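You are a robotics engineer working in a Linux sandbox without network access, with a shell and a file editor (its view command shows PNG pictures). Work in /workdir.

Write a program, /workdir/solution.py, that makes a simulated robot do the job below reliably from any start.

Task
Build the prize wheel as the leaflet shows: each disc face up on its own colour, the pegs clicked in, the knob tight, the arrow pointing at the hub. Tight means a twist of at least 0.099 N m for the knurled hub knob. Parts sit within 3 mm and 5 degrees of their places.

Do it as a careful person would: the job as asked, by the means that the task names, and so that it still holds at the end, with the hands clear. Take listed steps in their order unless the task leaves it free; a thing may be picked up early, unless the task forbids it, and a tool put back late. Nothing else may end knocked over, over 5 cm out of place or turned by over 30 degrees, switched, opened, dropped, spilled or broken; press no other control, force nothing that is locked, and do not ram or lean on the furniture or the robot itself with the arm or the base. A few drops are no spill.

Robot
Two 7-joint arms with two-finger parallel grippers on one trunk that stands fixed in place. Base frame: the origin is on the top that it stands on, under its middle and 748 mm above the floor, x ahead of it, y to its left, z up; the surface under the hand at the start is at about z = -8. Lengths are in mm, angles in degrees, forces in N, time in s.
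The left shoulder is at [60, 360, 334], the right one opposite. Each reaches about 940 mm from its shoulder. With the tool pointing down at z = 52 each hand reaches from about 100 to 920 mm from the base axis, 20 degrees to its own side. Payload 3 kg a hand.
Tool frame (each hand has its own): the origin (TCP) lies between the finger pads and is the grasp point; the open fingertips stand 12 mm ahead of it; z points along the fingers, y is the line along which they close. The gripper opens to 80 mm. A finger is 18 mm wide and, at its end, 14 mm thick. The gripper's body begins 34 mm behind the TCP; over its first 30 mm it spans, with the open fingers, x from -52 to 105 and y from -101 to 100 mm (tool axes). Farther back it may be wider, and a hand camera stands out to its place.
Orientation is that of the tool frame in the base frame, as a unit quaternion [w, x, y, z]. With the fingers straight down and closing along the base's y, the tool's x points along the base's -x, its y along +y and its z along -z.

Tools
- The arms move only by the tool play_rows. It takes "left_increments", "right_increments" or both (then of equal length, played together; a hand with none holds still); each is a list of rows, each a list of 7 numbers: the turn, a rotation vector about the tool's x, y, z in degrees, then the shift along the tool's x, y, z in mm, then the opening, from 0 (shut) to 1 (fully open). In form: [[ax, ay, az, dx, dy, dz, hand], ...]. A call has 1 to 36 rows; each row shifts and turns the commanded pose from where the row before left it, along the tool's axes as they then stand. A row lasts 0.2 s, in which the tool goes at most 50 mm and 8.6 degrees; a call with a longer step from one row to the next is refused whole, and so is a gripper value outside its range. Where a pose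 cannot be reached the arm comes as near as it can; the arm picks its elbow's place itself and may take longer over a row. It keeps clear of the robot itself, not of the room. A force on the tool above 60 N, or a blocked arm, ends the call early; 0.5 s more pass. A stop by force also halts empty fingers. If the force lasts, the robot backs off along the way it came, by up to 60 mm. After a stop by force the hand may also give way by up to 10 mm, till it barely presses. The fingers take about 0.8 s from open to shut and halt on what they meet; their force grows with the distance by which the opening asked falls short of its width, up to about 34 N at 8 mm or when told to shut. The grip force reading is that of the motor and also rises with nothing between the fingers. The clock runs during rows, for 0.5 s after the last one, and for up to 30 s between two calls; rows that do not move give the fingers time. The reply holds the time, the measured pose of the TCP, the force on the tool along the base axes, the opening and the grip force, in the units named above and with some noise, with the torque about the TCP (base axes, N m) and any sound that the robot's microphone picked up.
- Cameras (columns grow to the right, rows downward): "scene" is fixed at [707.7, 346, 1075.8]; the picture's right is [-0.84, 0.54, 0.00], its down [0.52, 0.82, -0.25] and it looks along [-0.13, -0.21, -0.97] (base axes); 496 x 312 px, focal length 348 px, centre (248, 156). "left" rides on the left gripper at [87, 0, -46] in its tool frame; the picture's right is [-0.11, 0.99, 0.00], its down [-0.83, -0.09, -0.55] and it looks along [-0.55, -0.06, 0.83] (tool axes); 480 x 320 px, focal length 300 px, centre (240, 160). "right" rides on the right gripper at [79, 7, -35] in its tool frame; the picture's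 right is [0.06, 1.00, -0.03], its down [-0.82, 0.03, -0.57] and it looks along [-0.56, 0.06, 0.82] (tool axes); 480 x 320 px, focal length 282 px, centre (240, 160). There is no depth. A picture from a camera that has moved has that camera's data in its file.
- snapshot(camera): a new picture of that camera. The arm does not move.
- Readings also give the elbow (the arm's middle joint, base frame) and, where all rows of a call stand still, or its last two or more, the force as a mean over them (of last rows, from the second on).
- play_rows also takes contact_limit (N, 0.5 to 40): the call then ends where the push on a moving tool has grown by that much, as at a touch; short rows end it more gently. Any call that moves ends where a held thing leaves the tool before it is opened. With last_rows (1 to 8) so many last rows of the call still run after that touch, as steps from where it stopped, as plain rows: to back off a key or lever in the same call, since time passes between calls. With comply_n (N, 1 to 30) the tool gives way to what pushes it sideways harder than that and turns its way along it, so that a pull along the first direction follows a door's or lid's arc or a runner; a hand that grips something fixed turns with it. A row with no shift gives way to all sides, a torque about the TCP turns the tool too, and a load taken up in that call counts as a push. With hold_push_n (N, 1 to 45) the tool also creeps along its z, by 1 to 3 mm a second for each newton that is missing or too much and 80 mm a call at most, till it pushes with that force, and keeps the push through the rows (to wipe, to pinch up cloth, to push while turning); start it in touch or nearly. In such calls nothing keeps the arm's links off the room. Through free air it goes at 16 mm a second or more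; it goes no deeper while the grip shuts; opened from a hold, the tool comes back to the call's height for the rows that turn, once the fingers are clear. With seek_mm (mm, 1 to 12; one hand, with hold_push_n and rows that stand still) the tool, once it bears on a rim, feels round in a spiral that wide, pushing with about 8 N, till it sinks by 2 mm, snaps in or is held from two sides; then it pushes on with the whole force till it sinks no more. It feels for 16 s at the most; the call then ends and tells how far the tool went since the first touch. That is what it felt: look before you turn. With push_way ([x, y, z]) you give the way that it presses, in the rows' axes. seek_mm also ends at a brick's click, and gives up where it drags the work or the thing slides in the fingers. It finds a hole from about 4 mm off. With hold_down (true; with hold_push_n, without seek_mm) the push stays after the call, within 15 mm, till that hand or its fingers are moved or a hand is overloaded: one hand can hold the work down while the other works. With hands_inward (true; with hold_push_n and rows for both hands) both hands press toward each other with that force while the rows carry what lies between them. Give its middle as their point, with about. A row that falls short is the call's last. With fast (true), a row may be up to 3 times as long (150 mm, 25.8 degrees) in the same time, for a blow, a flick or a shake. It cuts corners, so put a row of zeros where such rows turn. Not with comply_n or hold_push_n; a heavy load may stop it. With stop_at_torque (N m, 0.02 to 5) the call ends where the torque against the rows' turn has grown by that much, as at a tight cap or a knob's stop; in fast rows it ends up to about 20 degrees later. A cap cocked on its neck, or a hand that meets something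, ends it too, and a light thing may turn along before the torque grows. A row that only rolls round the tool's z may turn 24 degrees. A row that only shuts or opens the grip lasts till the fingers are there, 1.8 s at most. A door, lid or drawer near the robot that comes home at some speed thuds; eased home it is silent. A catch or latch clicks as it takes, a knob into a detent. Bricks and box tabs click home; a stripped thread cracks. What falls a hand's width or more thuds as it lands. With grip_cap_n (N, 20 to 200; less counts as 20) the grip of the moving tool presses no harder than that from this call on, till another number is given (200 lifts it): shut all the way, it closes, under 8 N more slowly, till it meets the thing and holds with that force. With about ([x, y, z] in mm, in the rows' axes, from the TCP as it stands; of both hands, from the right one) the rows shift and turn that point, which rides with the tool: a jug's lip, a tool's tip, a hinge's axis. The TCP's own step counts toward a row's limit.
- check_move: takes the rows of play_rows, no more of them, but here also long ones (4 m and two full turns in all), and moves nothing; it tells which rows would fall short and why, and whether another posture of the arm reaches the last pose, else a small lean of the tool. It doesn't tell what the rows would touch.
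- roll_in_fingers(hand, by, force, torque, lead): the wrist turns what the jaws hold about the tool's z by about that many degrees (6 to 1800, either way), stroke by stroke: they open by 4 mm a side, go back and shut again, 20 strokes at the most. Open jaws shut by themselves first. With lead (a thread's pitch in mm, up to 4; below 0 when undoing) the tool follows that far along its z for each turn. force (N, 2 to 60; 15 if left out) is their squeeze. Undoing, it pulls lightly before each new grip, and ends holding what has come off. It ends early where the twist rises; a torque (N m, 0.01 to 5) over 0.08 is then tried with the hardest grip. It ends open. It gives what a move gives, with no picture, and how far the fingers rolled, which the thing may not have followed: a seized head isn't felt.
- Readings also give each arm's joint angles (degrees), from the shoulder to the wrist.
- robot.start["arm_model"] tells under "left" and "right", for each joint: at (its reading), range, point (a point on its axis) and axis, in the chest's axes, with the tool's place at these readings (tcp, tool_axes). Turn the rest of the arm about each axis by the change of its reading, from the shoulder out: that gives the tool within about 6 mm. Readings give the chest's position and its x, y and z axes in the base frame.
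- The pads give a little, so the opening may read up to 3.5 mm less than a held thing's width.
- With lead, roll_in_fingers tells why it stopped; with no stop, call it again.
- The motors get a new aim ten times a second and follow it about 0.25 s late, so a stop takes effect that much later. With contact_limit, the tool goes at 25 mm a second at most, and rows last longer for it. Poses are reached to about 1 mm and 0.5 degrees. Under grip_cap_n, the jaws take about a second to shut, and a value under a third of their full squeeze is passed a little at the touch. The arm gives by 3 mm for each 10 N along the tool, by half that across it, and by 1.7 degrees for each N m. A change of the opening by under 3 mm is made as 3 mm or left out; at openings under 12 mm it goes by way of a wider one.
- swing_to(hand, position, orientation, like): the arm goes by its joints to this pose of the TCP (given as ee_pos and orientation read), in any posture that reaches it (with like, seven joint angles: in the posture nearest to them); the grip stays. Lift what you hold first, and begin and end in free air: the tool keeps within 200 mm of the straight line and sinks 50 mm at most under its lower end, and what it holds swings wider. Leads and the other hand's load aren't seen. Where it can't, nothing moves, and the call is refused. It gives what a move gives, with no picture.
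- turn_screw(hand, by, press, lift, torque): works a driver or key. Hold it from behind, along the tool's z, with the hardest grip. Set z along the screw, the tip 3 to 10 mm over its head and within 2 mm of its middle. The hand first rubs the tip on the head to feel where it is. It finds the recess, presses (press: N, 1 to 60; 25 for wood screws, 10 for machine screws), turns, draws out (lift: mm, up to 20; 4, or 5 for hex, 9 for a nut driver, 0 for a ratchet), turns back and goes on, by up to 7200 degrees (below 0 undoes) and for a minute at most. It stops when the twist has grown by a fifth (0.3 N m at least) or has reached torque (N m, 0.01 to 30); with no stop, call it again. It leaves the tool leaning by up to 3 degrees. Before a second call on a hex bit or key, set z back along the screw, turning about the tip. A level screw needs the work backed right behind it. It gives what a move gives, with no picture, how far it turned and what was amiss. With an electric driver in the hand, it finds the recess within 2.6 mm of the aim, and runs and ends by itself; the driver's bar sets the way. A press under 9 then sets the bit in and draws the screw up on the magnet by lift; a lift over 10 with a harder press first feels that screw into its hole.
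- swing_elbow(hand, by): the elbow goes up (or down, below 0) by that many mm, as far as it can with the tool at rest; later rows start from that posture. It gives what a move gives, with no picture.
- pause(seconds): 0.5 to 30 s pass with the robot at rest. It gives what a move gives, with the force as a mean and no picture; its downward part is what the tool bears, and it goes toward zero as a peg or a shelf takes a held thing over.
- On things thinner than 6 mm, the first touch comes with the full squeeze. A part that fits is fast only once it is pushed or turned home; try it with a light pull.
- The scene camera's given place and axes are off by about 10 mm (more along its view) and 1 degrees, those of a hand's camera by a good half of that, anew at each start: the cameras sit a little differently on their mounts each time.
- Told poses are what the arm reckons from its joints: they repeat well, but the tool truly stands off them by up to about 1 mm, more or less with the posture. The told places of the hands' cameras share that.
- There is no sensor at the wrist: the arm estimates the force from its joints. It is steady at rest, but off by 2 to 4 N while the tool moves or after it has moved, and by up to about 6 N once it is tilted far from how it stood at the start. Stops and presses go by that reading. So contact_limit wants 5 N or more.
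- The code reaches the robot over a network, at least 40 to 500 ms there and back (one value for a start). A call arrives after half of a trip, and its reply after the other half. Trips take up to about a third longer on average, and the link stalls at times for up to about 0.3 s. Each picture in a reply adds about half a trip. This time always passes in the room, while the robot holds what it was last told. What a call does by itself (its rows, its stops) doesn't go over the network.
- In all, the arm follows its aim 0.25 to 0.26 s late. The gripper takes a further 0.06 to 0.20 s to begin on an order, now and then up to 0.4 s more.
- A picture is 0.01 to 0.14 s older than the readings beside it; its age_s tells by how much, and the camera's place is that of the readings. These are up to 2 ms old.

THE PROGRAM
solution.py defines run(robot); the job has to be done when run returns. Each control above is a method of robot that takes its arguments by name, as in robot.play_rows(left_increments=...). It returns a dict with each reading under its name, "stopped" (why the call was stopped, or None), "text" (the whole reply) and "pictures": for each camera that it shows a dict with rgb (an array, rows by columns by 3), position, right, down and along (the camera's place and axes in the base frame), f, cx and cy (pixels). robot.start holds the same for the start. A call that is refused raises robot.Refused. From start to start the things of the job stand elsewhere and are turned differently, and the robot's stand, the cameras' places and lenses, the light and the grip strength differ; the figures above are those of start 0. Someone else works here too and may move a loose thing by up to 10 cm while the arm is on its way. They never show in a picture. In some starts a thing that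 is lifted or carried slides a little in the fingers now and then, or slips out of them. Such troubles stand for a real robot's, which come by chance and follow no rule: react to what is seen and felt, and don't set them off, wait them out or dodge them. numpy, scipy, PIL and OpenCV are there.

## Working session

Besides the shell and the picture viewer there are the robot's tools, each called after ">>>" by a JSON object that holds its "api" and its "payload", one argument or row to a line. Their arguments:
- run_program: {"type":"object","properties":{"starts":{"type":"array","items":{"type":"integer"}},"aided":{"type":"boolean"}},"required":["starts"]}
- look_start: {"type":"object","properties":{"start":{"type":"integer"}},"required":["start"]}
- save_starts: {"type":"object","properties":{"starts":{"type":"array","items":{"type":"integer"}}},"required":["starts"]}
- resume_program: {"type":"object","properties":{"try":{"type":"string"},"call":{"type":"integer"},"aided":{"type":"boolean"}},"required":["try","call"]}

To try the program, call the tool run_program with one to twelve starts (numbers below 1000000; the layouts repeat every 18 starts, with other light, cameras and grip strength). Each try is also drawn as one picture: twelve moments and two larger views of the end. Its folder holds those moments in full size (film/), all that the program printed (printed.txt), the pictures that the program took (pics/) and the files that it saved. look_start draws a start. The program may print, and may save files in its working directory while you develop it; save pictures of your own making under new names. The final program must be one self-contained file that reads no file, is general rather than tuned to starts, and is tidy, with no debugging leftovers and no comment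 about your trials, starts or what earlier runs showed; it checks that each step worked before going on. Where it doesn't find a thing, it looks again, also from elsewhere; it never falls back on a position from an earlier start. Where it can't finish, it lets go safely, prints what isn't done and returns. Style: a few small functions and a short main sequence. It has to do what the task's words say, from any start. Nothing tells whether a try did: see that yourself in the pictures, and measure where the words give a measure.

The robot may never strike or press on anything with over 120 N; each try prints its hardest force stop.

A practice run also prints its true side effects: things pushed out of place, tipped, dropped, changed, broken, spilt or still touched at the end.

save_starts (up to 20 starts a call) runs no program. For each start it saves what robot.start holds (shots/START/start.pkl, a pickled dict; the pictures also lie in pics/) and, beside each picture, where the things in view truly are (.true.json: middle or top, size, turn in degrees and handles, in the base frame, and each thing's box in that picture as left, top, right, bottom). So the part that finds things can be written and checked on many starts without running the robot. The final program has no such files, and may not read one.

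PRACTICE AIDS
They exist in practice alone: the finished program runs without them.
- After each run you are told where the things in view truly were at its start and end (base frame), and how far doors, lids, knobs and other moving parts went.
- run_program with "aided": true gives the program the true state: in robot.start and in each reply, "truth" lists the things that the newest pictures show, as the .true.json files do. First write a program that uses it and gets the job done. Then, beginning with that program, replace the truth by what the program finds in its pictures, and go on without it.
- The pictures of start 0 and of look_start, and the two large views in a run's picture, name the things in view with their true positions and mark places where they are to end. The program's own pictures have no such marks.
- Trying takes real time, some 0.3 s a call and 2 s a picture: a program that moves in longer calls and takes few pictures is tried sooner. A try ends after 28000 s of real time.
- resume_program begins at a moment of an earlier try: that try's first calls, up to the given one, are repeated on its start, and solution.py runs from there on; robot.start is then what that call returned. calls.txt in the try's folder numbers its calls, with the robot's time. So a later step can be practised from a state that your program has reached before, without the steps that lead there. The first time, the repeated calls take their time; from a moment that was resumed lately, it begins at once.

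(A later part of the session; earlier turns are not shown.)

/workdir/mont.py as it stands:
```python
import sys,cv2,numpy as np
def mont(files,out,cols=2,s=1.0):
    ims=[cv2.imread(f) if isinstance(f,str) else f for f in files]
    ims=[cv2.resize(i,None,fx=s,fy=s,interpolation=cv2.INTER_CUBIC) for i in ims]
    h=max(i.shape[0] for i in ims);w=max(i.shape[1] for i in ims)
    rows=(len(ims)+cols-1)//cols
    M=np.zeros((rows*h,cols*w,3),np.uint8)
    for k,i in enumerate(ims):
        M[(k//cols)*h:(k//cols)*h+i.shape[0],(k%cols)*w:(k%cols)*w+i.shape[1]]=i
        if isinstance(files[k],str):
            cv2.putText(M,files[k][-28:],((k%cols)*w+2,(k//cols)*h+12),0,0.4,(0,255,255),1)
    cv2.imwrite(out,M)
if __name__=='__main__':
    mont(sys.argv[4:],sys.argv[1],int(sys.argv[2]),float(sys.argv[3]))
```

View /workdir/v/a.png

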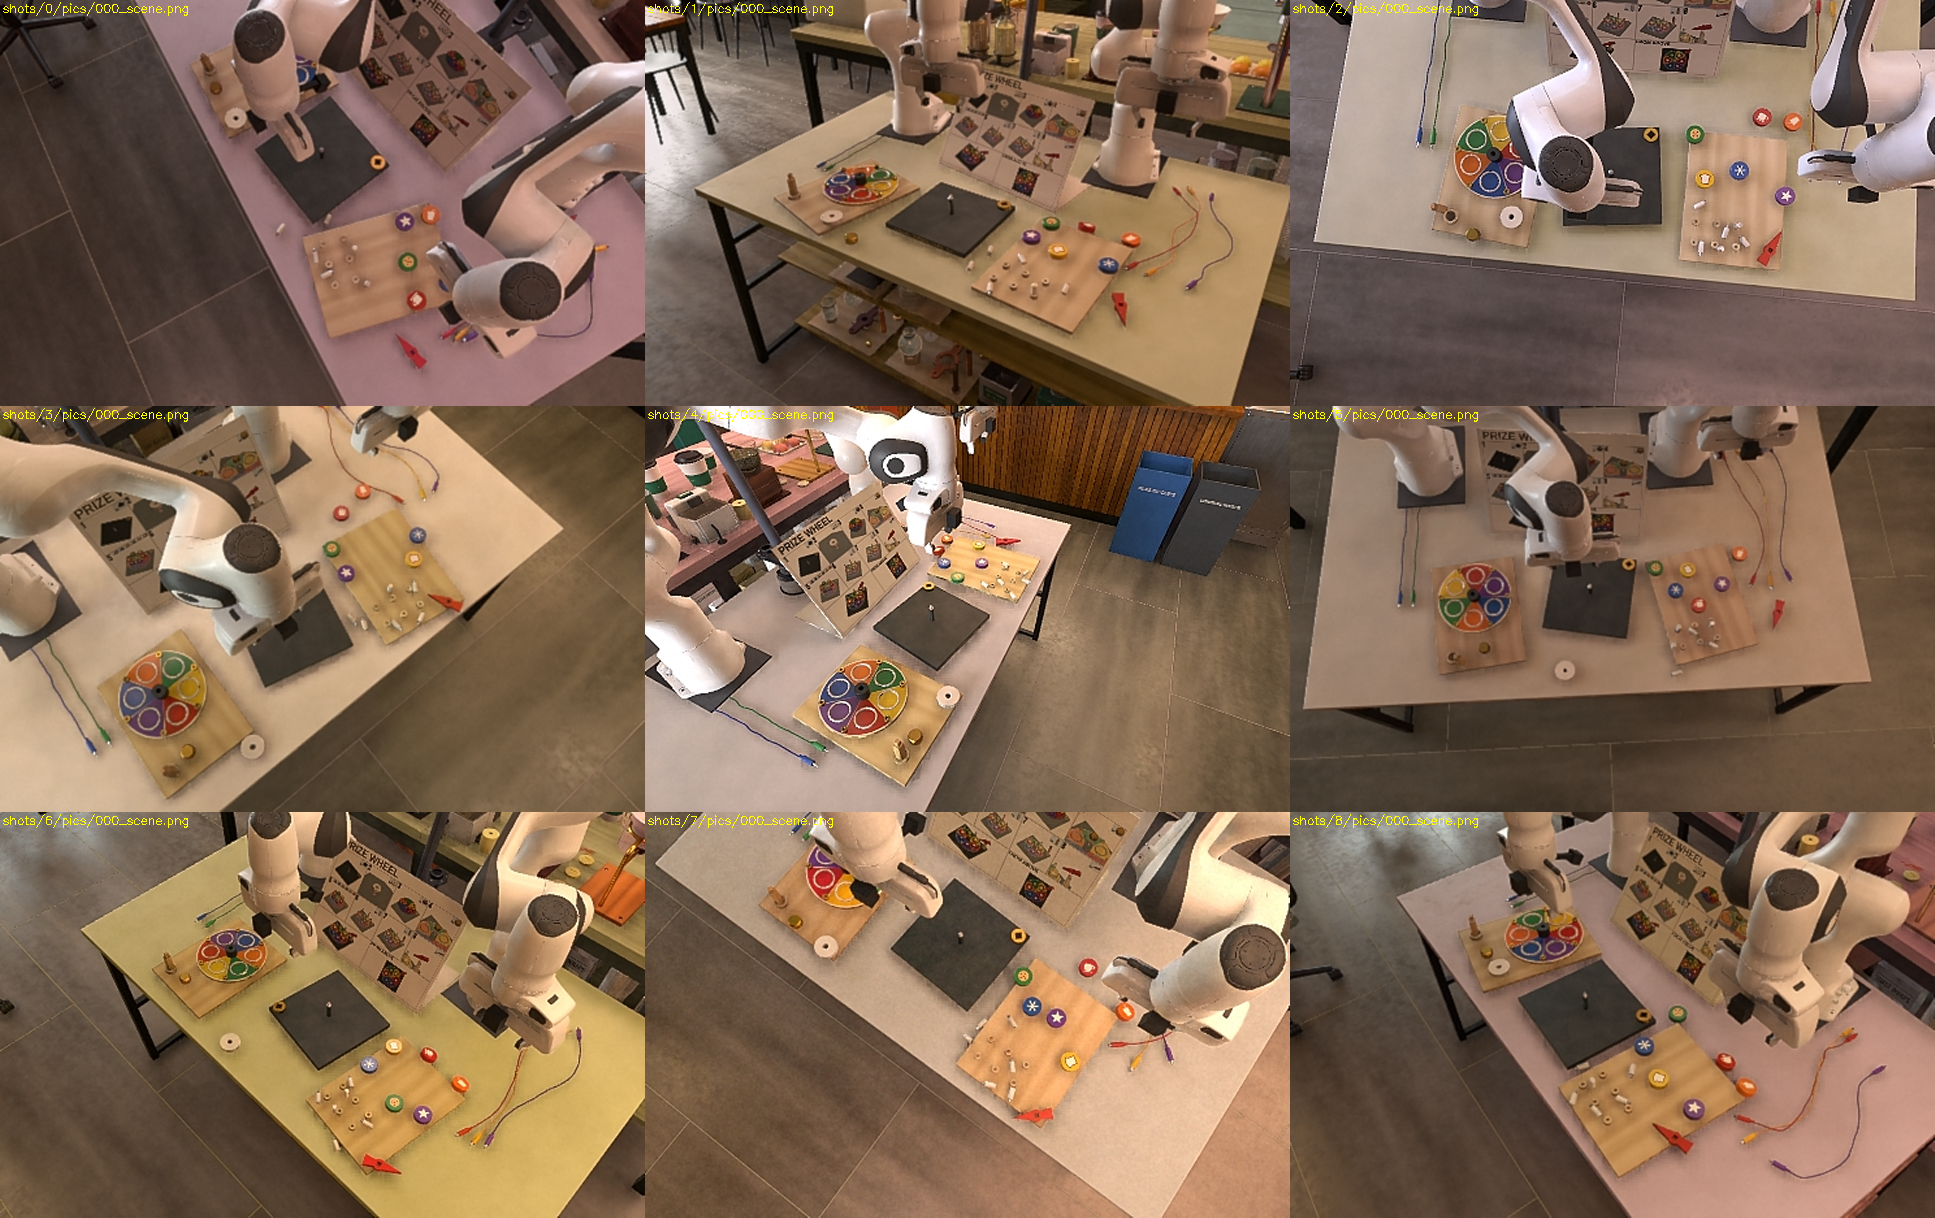

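View /workdir/v/b.png

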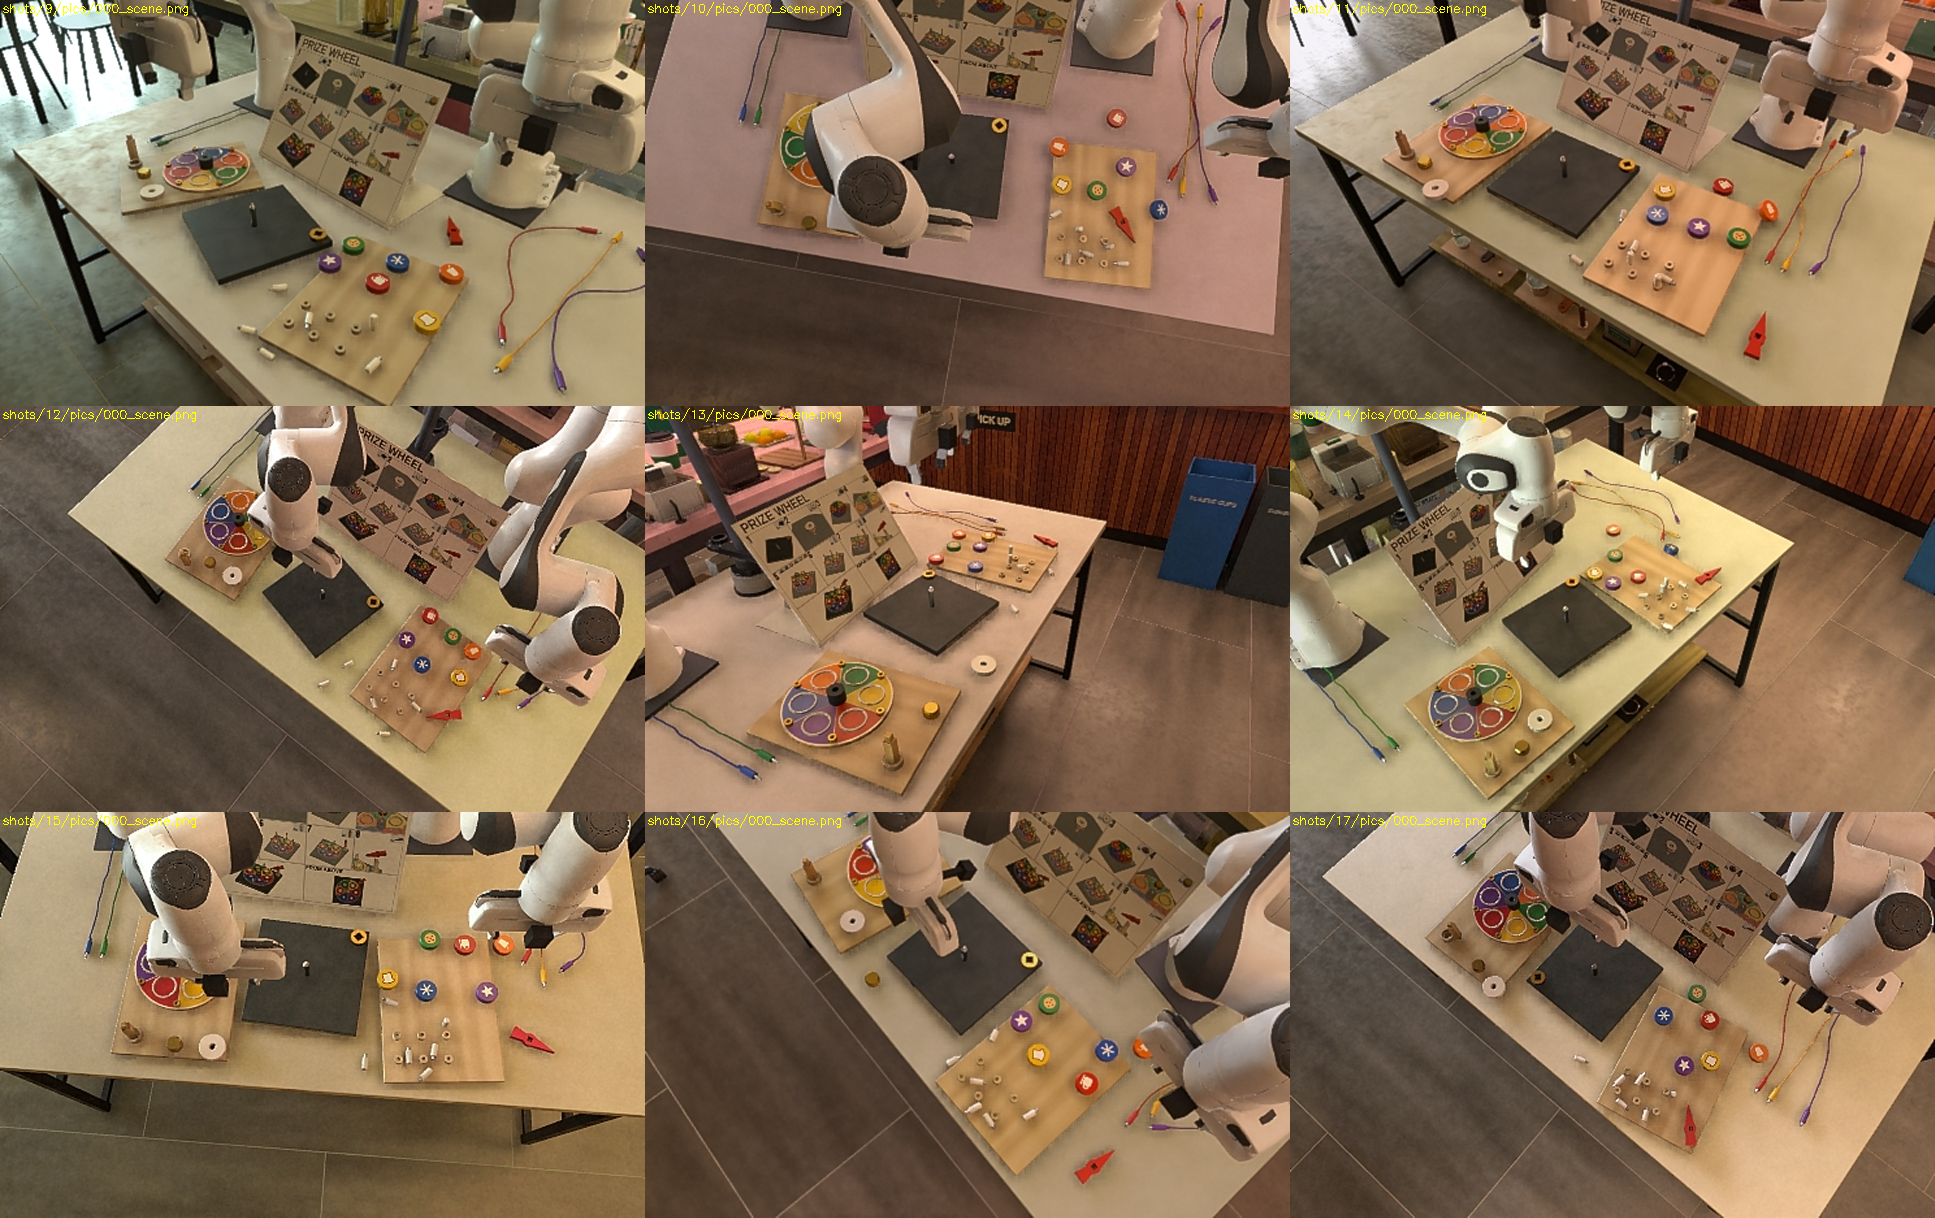

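```bash
cd /workdir; python3 - <<'E'
import pickle,numpy as np
def bp(p,u,v,z):
    d=p['along']+p['right']*(u-p['cx'])/p['f']+p['down']*(v-p['cy'])/p['f']
    return p['position']+d*(z-p['position'][2])/d[2]
p=pickle.load(open('shots/9/start.pkl','rb'))['pictures']['scene']
print(bp(p,260/1.3,165/1.3,-8),bp(p,388/1.3,225/1.3,-8))
for z in (200,250,300): print(bp(p,300/1.3,37/1.3,z),bp(p,450/1.3,85/1.3,z))
p=pickle.load(open('shots/0/start.pkl','rb'))['pictures']['scene']
print(bp(p,442/1.3,168/1.3,-8),bp(p,345/1.3,85/1.3,-8))
import json
for s in range(6,18):
    seen={}
    for c in ['scene','left','right']:
        for t in json.load(open(f'shots/{s}/pics/000_{c}.true.json'))['things']:
            seen[(t['name'],tuple(t['centre']))]=t
    print('==',s,' | '.join(f"{t['name'].replace('prize ','')[:10]} {int(t['centre'][0])},{int(t['centre'][1])},{int(t['centre'][2])}"+(f" T{t['tilt']}" if t['tilt'] else '')+(f" S{t['size']} Y{t['yaw']}" if 'stand' in t['name'] or 'knob' in t['name'] else '') for t in seen.values()))
E
```

```text
[ 371.19751848 -104.2119603    -8.        ] [351.28235021 247.60567599  -8.        ]
[ 113.88967561 -223.21423442  200.        ] [121.59399251 211.61536906 200.        ]
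[ 223.10425539 -112.83113139  250.        ] [229.89029853 270.17134414 250.        ]
[332.31883518  -2.44802836 300.        ] [338.18660455 328.72731923 300.        ]
[257.16199179 200.34225768  -8.        ] [ 336.27281801 -124.23424948   -8.        ]
== 6 wheel stan 445,131,33 S[227.0, 227.0, 71.0] Y-95.0 | nylon bear 684,29,3 | six-colour 515,-205,26 | red disc 334,380,12 T23 | yellow dis 385,309,16 | green disc 493,421,16 | orange dis 336,485,11 T20 | blue disc 467,308,16 | purple dis 464,484,16 | pointer po 673,-270,44 | arrow poin 618,512,14 | rim peg 532,312,14 T90 | rim peg 564,334,25 | rim peg 576,416,14 T90 | rim peg 616,294,14 T90 | rim peg 612,347,26 T3
== 7 wheel stan 475,27,36 S[234.0, 234.0, 73.0] Y83.0 | nylon bear 654,-231,17 | six-colour 463,-303,29 | red disc 365,312,7 | yellow dis 582,384,18 | green disc 469,194,18 | orange dis 415,434,13 T20 | blue disc 519,248,18 | purple dis 513,308,18 | pointer po 618,-388,47 | arrow poin 728,372,17 | rim peg 614,171,5 T90 | rim peg 572,226,17 T90 | rim peg 657,279,17 T90 | rim peg 658,165,10 T112 | rim peg 721,257,17 T90
== 8 wheel stan 530,57,35 S[254.0, 254.0, 79.0] Y85.0 | nylon bear 631,-199,14 | six-colour 465,-234,27 | red disc 366,385,10 T18 | yellow dis 522,328,16 | green disc 354,206,3 | orange dis 378,463,11 T21 | blue disc 490,238,16 | purple dis 512,434,16 | pointer po 618,-351,47 | arrow poin 593,450,14 | rim peg 635,185,1 T90 | rim peg 555,274,14 T90 | rim peg 619,322,14 T90 | rim peg 652,251,26 | rim peg 701,249,14 T90
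== 9 wheel stan 525,63,28 S[226.0, 226.0, 71.0] Y71.0 | nylon bear 593,-189,10 | six-colour 450,-188,21 | red disc 492,341,11 | yellow dis 510,451,11 | green disc 443,246,11 | orange dis 388,420,11 | blue disc 427,335,11 | purple dis 508,247,11 | pointer po 541,-348,39 | arrow poin 260,348,-2 | rim peg 605,214,-2 T90 | rim peg 631,312,10 T90 | rim peg 574,395,20 | rim peg 703,246,-2 T90 | rim peg 714,302,-2 T90
== 10 wheel stan 425,25,28 S[227.0, 227.0, 71.0] Y90.0 | six-colour 423,-260,21 | red disc 273,377,-1 | yellow dis 444,268,11 | green disc 447,345,11 | orange dis 361,254,11 | blue disc 470,482,8 T28 | purple dis 385,404,11 | pointer po 578,-333,38 | arrow poin 515,411,9 | rim peg 511,261,9 T90 | rim peg 537,313,20 | rim peg 566,381,20 | rim peg 599,298,9 T90 | rim peg 585,336,9 T90 | rim peg 597,410,9 T90
== 11 wheel stan 522,20,31 S[251.0, 251.0, 78.0] Y92.0 | nylon bear 721,-185,11 | six-colour 508,-258,23 | red disc 332,324,0 | yellow dis 433,231,13 | green disc 460,421,13 | orange dis 354,438,11 T35 | blue disc 503,255,13 | purple dis 483,343,13 | pointer po 680,-337,43 | arrow poin 624,539,-2 | rim peg 536,190,-2 T90 | rim peg 601,263,11 T90 | rim peg 629,356,11 T90 | rim peg 685,181,-2 T90 | rim peg 635,277,22
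== 12 wheel stan 472,20,31 S[226.0, 226.0, 70.0] Y74.0 | nylon bear 561,-207,13 | six-colour 426,-292,24 | red disc 352,271,15 | yellow dis 446,416,15 | green disc 365,346,15 | orange dis 370,408,15 | blue disc 473,323,15 | purple dis 441,257,15 | pointer po 601,-328,42 | arrow poin 548,432,13 | rim peg 577,172,2 T90 | rim peg 512,268,13 T90 | rim peg 569,370,13 T90 | rim peg 653,152,2 T90 | rim peg 618,277,13 T90
== 13 wheel stan 486,77,28 S[234.0, 234.0, 73.0] Y76.0 | nylon bear 672,-53,-3 | six-colour 462,-256,20 | red disc 393,282,10 | yellow dis 478,466,10 | green disc 406,370,10 | orange dis 388,447,10 | blue disc 511,287,10 | purple dis 480,396,10 | pointer po 624,-326,39 | arrow poin 636,535,-3 | rim peg 548,213,-3 T90 | rim peg 591,344,19 | rim peg 575,394,19 | rim peg 665,161,-3 T90 | rim peg 631,339,9 T90
== 14 wheel stan 488,36,37 S[237.0, 237.0, 74.0] Y79.0 | nylon bear 628,-220,18 | six-colour 477,-269,30 | red disc 539,280,19 | yellow dis 437,217,19 | green disc 437,313,19 | orange dis 356,414,7 | blue disc 546,438,14 T19 | purple dis 499,219,19 | pointer po 628,-365,48 | arrow poin 692,408,18 | rim peg 592,234,18 T90 | rim peg 622,273,29 | rim peg 617,302,29 | rim peg 699,180,18 T90 | rim peg 722,266,18 T90
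== 15 wheel stan 479,70,35 S[241.0, 241.0, 75.0] Y83.0 | nylon bear 645,-116,16 | six-colour 460,-197,28 | red disc 405,410,17 | yellow dis 489,241,17 | green disc 394,334,17 | orange dis 398,497,5 | blue disc 514,321,17 | purple dis 515,448,17 | pointer po 622,-280,47 | arrow poin 618,539,4 | rim peg 538,246,16 T90 | rim peg 654,282,16 T90 | rim peg 587,357,27 | rim peg 667,194,4 T90 | rim peg 694,312,16 T90
== 16 wheel stan 486,58,33 S[249.0, 249.0, 78.0] Y100.0 | nylon bear 651,-159,13 | six-colour 500,-235,25 | red disc 426,430,15 | yellow dis 476,328,15 | green disc 390,247,15 | orange dis 273,434,2 | blue disc 349,397,15 | purple dis 462,247,15 | pointer po 672,-312,45 | arrow poin 501,570,1 | rim peg 526,240,13 T90 | rim peg 612,306,13 T90 | rim peg 559,419,13 T90 | rim peg 628,238,0 T90 | rim peg 650,347,13 T90
== 17 wheel stan 492,57,37 S[236.0, 236.0, 74.0] Y-93.0 | nylon bear 663,-116,18 | six-colour 467,-217,29 | red disc 426,341,19 | yellow dis 506,396,19 | green disc 384,280,7 | orange dis 420,475,7 | blue disc 482,249,19 | purple dis 550,353,19 | pointer po 613,-275,48 | arrow poin 650,435,18 | rim peg 667,255,18 T90 | rim peg 633,291,18 T90 | rim peg 621,369,28 | rim peg 677,156,6 T90 | rim peg 704,292,18 T90
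```

```bash
cd /workdir; mkdir -p ex; cat > ex/base.py <<'E'
import numpy as np, cv2, pickle, time
from scipy.spatial.transform import Rotation as Rot
def q2R(q): return Rot.from_quat([q[1],q[2],q[3],q[0]]).as_matrix()
def R2q(R):
    q=Rot.from_matrix(R).as_quat(); return [q[3],q[0],q[1],q[2]]
def rot(ax,deg): return Rot.from_rotvec(np.array(ax,float)/np.linalg.norm(ax)*np.radians(deg)).as_matrix()
DOWN=np.diag([-1.,1,-1])
def down(yaw): return rot([0,0,1],yaw)@DOWN
class B:
    def __init__(s,robot):
        s.r=robot; s.last=robot.start; s.op={'left':1.,'right':1.}; s.n=0; s.log=[]
        s.mount={}
        for h in('left','right'):
            if h in robot.start.get('pictures',{}):
                pic=robot.start['pictures'][h]
            else:
                s.last=robot.snapshot(camera=h); pic=s.last['pictures'][h]
            p,R=s.pose(h)
            s.mount[h]=(R.T@(pic['position']-p),R.T@np.array([pic['right'],pic['down'],pic['along']]).T)
    def pose(s,h): return np.array(s.last[h+'_ee_pos']),q2R(s.last[h+'_orientation'])
    def call(s,name,**k):
        r=getattr(s.r,name)(**k)
        if 'left_ee_pos' in r: s.last=r
        return r
    def rows(s,h,wps,step=45,turn=8):
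        p,R=s.pose(h); rows=[]
        for p1,R1 in wps:
            p1=np.array(p1,float)
            if R1 is None: R1=R
            rv=Rot.from_matrix(R.T@R1).as_rotvec(degrees=True)
            n=max(1,int(np.ceil(max(np.linalg.norm(p1-p)/step,np.linalg.norm(rv)/turn))))
            d=(p1-p)/n
            for i in range(n):
                rows.append([*(rv/n),*(R.T@d),s.op[h]]); R=R@Rot.from_rotvec(rv/n,degrees=True).as_matrix()
            p=p1
        return [[float(x) for x in r] for r in rows]
    def go(s,h,p,R=None,op=None,step=45,turn=8,**k):
        if op is not None: s.op[h]=op/80
        rows=s.rows(h,[(p,R)],step,turn)
        for i in range(0,len(rows),36):
            r=s.call('play_rows',**{h+'_increments':rows[i:i+36]},**k)
            if r['stopped']: break
        pp,RR=s.pose(h)
        print('go',h,np.round(p,1),'err',np.round(pp-p,1),None if R is None else np.round(Rot.from_matrix(RR@R.T).as_rotvec(degrees=True),2),r['stopped'],'F',r[h+'_ft_force'],'w',r[h+'_gripper_width'],'q',r[h+'_joint angles'],'t',r['time'],list(r['pictures']))
        return r
    def swing(s,h,p,R,like=None):
        k={} if like is None else dict(like=like)
        r=s.call('swing_to',hand=h,position=[float(x) for x in p],orientation=[float(x) for x in R2q(R)],**k)
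        print('swing',h,np.round(p),r[h+'_ee_pos'],r[h+'_joint angles'],r['stopped'],r['time'])
        return r
    def snap(s,h,tag=''):
        r=s.call('snapshot',camera=h); pic=r['pictures'][h]
        cv2.imwrite(f'my_{s.n:03d}_{h}_{tag}.png',pic['rgb'][...,::-1]); 
        pickle.dump(dict(r),open(f'my_{s.n:03d}_{h}_{tag}.pkl','wb')); s.n+=1
        return pic
    def campose(s,h,target,along,dist,dn):
        a=np.array(along,float);a/=np.linalg.norm(a); d=np.array(dn,float); d-=a*(a@d); d/=np.linalg.norm(d)
        C=np.array([np.cross(d,a),d,a]).T
        t,M=s.mount[h]; R=C@M.T
        R=Rot.from_matrix(R).as_matrix()
        return np.array(target)-a*dist-R@t,R
E
cat > ex/e1.py <<'E'
def run(robot):
    b=B(robot)
    print(robot.start.get('truth'))
    r=b.go('left',[450,480,330],down(0))
    print(r['text']); print(r.keys())
    b.go('right',[520,0,300],down(0))
    b.go('right',[520,0,300],down(-90))
    b.go('right',[520,0,300],down(-179))
    r=b.call('snapshot',camera='right'); print(r['text'],r.keys())
    p,R=b.campose('right',[215,20,130],[-.86,0,-.5],400,[0,0,-1]); b.go('right',p,R); b.snap('right','leaf')
    for z,x in((190,180),(90,240)):
        for y in(-90,30,150):
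            p,R=b.campose('right',[x,y,z],[-.86,0,-.5],200,[0,0,-1]); b.go('right',p,R); b.snap('right','leaf')
    b.go('right',[520,0,300],down(-179))
    b.snap('scene')
E
cat ex/base.py ex/e1.py > solution.py
```

```text
(no output)
```

>>> {"api": "run_program", "payload": {
  "starts": [0],
  "aided": true
}}

```text
start 0: the program ran to its end; ended at 28 s after 21 calls; force stops 0; side effects: none; picture: runs/003_start0/film.png
truly, at the start (base frame, mm): prize wheel stand middle [511.0, 15.0, 30.0], turned 95.0 degrees; nylon bearing middle [642.0, -191.0, 11.0], turned 160.0 degrees; six-colour prize wheel middle [468.0, -267.0, 23.0], turned -127.0 degrees; red prize disc middle [514.0, 431.0, 12.0], turned 16.0 degrees; green prize disc middle [480.0, 348.0, 12.0], turned 98.0 degrees; orange prize disc middle [368.0, 284.0, 12.0], turned 136.0 degrees; blue prize disc middle [426.0, 438.0, 12.0], turned 64.0 degrees; purple prize disc middle [430.0, 264.0, 12.0], turned -127.0 degrees; pointer post middle [631.0, -354.0, 42.0], turned -149.0 degrees; arrow pointer middle [589.0, 513.0, -2.0], turned 98.0 degrees; rim peg middle [586.0, 158.0, -2.0], turned -55.0 degrees; rim peg middle [571.0, 255.0, 22.0], turned 24.0 degrees; rim peg middle [592.0, 339.0, 22.0], turned 128.0 degrees; rim peg middle [695.0, 117.0, -2.0], turned -157.0 degrees; rim peg middle [657.0, 218.0, 10.0], turned 156.0 degrees; rim peg middle [656.0, 270.0, 10.0], turned 85.0 degrees
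truly, at the end (base frame, mm): prize wheel stand middle [512.0, 26.0, 30.0], turned 95.0 degrees; nylon bearing middle [642.0, -191.0, 11.0], turned 160.0 degrees; six-colour prize wheel middle [468.0, -267.0, 23.0], turned -127.0 degrees; red prize disc middle [514.0, 431.0, 12.0], turned 16.0 degrees; yellow prize disc middle [407.0, 376.0, 12.0], turned 110.0 degrees; green prize disc middle [480.0, 348.0, 12.0], turned 98.0 degrees; orange prize disc middle [368.0, 284.0, 12.0], turned 136.0 degrees; blue prize disc middle [426.0, 438.0, 12.0], turned 64.0 degrees; purple prize disc middle [430.0, 264.0, 12.0], turned -127.0 degrees; pointer post middle [631.0, -354.0, 42.0], turned -149.0 degrees; arrow pointer middle [589.0, 513.0, -2.0], turned 98.0 degrees; rim peg middle [579.0, 174.0, -2.0], turned 108.0 degrees; rim peg middle [571.0, 255.0, 22.0], turned 24.0 degrees; rim peg middle [592.0, 339.0, 22.0], turned 128.0 degrees; rim peg middle [695.0, 117.0, -2.0], turned -157.0 degrees; rim peg middle [657.0, 218.0, 10.0], turned 156.0 degrees
0.1
right_joint angles: [31.1, 19.0, 3.3, 99.9, -1.2, 61.1, 34.8]
right_elbow: [211.9, -263.0, 606.1]
left joints allow a turn about the tool's z of: [240.0, -180.0]
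chest position: [0.1, -0.0, 334.1]
chest axes: [[1.0, 0.0, 0.0], [0.0, 1.0, 0.0], [0.0, 0.0, 1.0]]
dict_keys(['stopped', 'text', 'time', 'left_ee_pos', 'left_orientation', 'left_ft_force', 'left_torque', 'left_gripper_width', 'left_gripper_force', 'left_joint angles', 'left_elbow', 'right_ee_pos', 'right_orientation', 'right_ft_force', 'right_torque', 'right_gripper_width', 'right_gripper_force', 'right_joint angles', 'right_elbow', "left joints allow a turn about the tool's z of", 'chest position', 'chest axes', 'truth', 'pictures'])
go right [520   0 300] err [-0.4 -0.3 -0.6] [ 0.   -0.23 -0.11] None F [2.1, 1.8, 0.3] w 79.9 q [33.1, 7.8, 5.1, 113.7, -0.9, 58.4, 38.7] t 2.4 []
go right [520   0 300] err [ 0.8 -0.2 -0.1] [-0.    0.16 -0.  ] None F [2.3, 1.9, 1.1] w 79.9 q [92.6, 14.6, -58.2, 112.8, 14.5, 60.4, 118.0] t 6.1 []
go right [520   0 300] err [-1.1  1.8  0.1] [-0.    0.12 54.13] None F [1.9, 2.8, 0.7] w 79.9 q [99.7, 95.8, -115.3, 106.7, 88.3, 116.0, 118.8] t 8.2 []
taken dict_keys(['stopped', 'text', 'taken', 'truth', 'pictures'])
go right [520.5   7.6 254.2] err [ 0.5 -2.6  1.6] [-4.74 -2.95 -5.01] None F [0.5, 0.6, -0.2] w 79.9 q [32.7, 84.6, -49.8, 24.5, 114.1, 160.3, 69.7] t 13.2 []
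go right [ 312.6 -102.4  213.6] err [-0.3  0.  -0.3] [ 0.18 -0.3  -0.32] None F [2.8, 2.7, -0.4] w 79.9 q [82.2, 60.4, -62.3, 107.3, 41.7, 149.7, -16.7] t 16.1 []
go right [312.6  17.6 213.6] err [-0.7  0.6 -0.4] [-0.04  0.2   0.4 ] None F [-0.2, 1.2, -1.9] w 79.9 q [82.9, 66.0, -61.7, 92.7, 66.0, 157.5, 5.0] t 18.1 []
go right [312.6 137.6 213.6] err [ 1.7 -0.3  0.4] [-0.29  0.03  0.01] None F [0.1, 3.1, -2.1] w 79.9 q [76.6, 68.8, -53.7, 75.2, 92.2, 153.9, 35.1] t 19.9 []
go right [ 372.6 -102.4  113.6] err [-2.6  0.6 -1. ] [ 0.17  0.09 -0.66] None F [2.0, 3.0, 2.4] w 79.9 q [70.9, 78.8, -58.9, 88.3, 51.0, 152.1, -18.2] t 22.4 []
go right [372.6  17.6 113.6] err [ 1.7 -1.7  2.5] [-0.39 -2.21 -1.3 ] None F [1.2, -3.9, 7.4] w 79.9 q [69.7, 79.1, -57.1, 75.4, 74.7, 154.0, 9.0] t 24.2 []
go right [372.6 137.6 113.6] err [-5.9  2.  -0.3] [0.42 1.65 2.37] None F [1.1, 3.1, -0.4] w 79.9 q [54.5, 87.5, -38.0, 39.6, 94.9, 148.2, 46.5] t 26.1 []
go right [520   0 300] err [-149.6  135.5 -182.4] [-130.67   -8.2  -118.09] None F [1.9, 2.5, -1.6] w 79.9 q [50.6, 91.3, -36.2, 30.2, 96.3, 149.2, 48.4] t 27.6 []
```

```bash
cd /workdir; ls runs/003_start0 runs/003_start0/pics; cat runs/003_start0/calls.txt | cut -c1-200 | head; python3 mont.py v/a.png 2 2 runs/003_start0/my_00[0-3]*.png;  python3 mont.py v/b.png 2 2 runs/003_start0/my_00[4-7]*.png
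```

```text
runs/003_start0:
calls.txt
film
film.png
my_000_right_leaf.pkl
my_000_right_leaf.png
my_001_right_leaf.pkl
my_001_right_leaf.png
my_002_right_leaf.pkl
my_002_right_leaf.png
my_003_right_leaf.pkl
my_003_right_leaf.png
my_004_right_leaf.pkl
my_004_right_leaf.png
my_005_right_leaf.pkl
my_005_right_leaf.png
my_006_right_leaf.pkl
my_006_right_leaf.png
my_007_scene_.pkl
my_007_scene_.png
pics
printed.txt
solution.py

runs/003_start0/pics:
000_left.json
000_left.png
000_right.json
000_right.png
000_scene.json
000_scene.png
006_right.json
006_right.png
009_right.json
009_right.png
011_right.json
011_right.png
013_right.json
013_right.png
016_right.json
016_right.png
018_right.json
018_right.png
021_right.json
021_right.png
023_right.json
023_right.png
025_scene.json
025_scene.png
1 1.1 s play_rows
2 2.4 s play_rows
3 6.1 s play_rows
4 8.2 s play_rows
5 8.5 s snapshot
6 13.2 s play_rows
7 13.5 s snapshot
8 16.1 s play_rows
9 16.4 s snapshot
10 18.1 s play_rows
```

View /workdir/v/a.png

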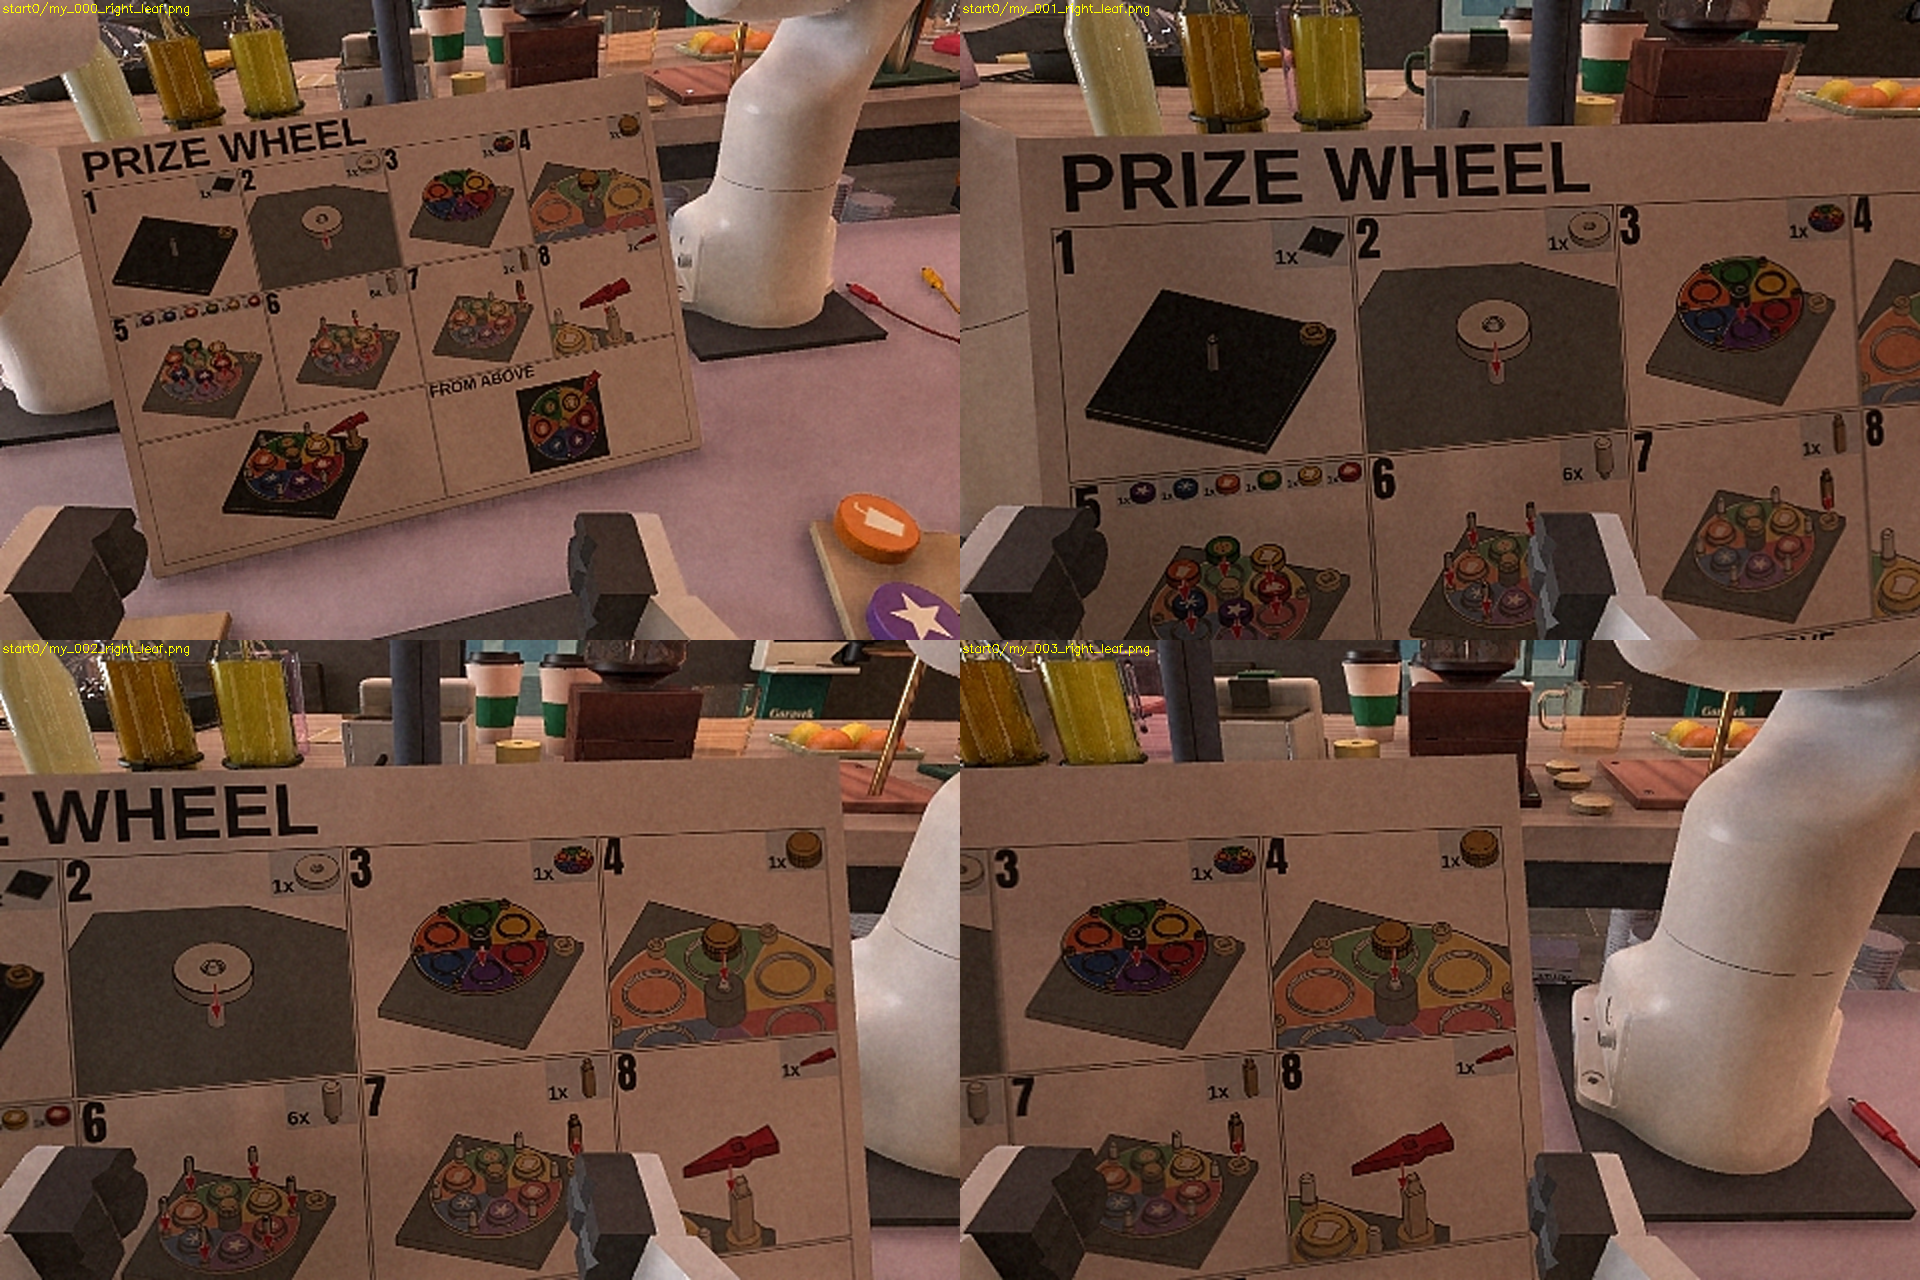

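View /workdir/v/b.png

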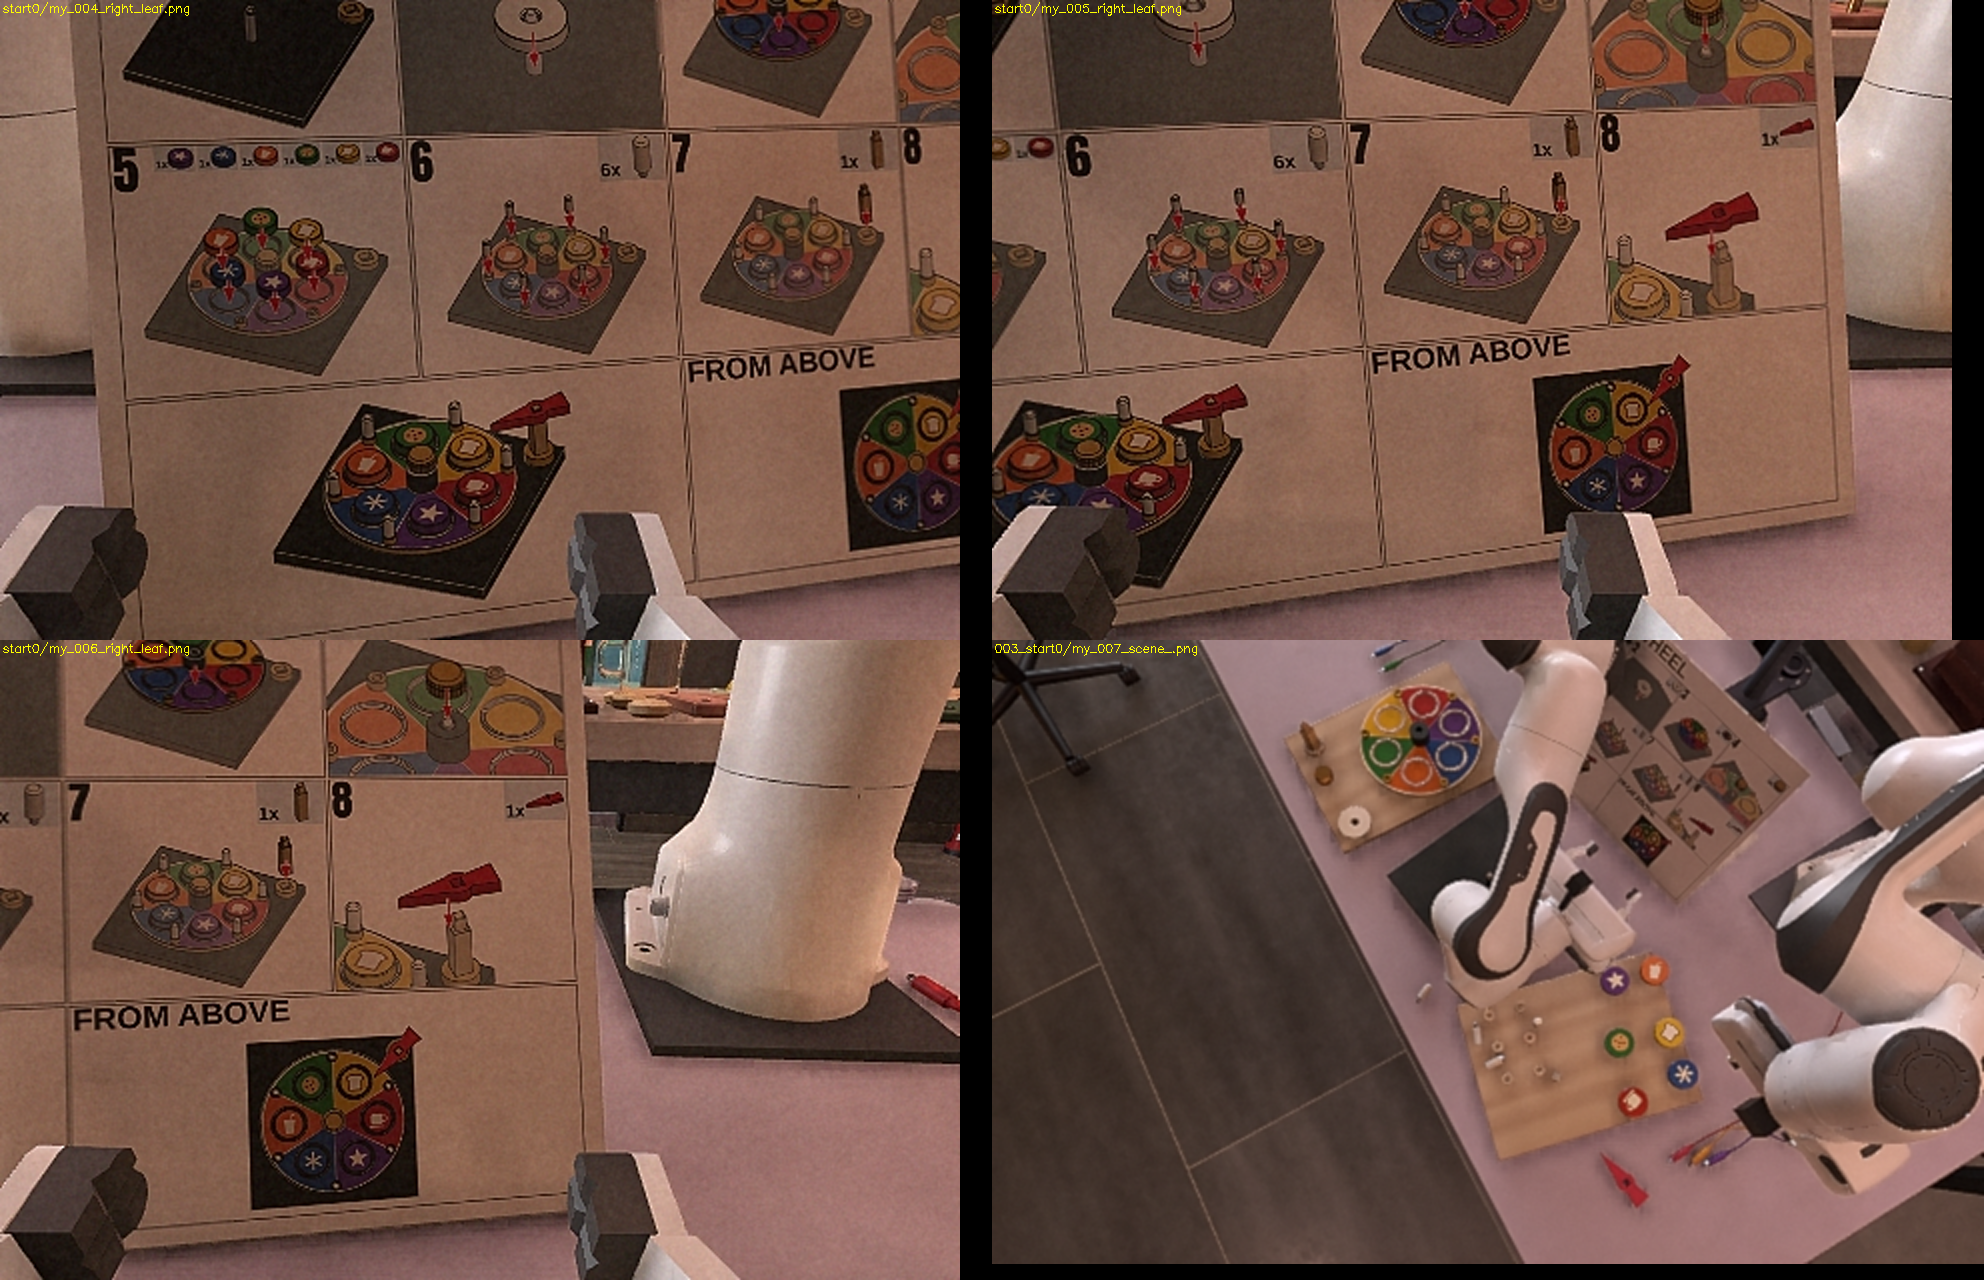

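```bash
cd /workdir; cat > ex/e2.py <<'E'
def run(robot):
    b=B(robot)
    def look(h,tg,dist,tag,yaw=0,lean=0):
        R=rot([0,0,1],yaw)@rot([0,1,0],lean)@DOWN
        t,M=b.mount[h]; a=R@M[:,2]
        p=np.array(tg)-a*dist-R@t
        b.go(h,p,R); b.snap(h,tag)
    look('right',[511,15,40],330,'stand',lean=25)
    look('right',[511,15,60],120,'spindle')
    b.go('right',[450,60,200],down(0))
    look('right',[400,105,20],130,'socket',yaw=60)
    b.go('right',[500,-100,200],down(0))
    look('right',[468,-267,20],260,'wheel',lean=25)
    look('right',[468,-267,20],150,'wheel')
    b.go('right',[600,-200,150],down(0))
    look('right',[642,-191,11],120,'bearing')
    b.go('right',[600,-250,150],down(0))
    look('right',[631,-340,50],160,'post')
    look('right',[631,-340,50],160,'post',lean=-25,yaw=-20)
    b.go('right',[500,-300,250],down(0))
    look('left',[520,330,10],420,'board',lean=25)
    look('left',[620,270,10],170,'pegs')
    look('left',[650,250,10],110,'pegs')
    look('left',[580,300,20],120,'pegs')
    b.go('left',[550,450,150],down(0))
    look('left',[589,513,0],120,'arrow')
    b.go('left',[550,450,150],down(0))
    look('left',[500,400,10],130,'disc')
    b.go('left',[550,450,150],down(0),op=0)
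    b.snap('left','shut')
    b.snap('scene')
E
cat ex/base.py ex/e2.py > solution.py
```

```text
(no output)
```

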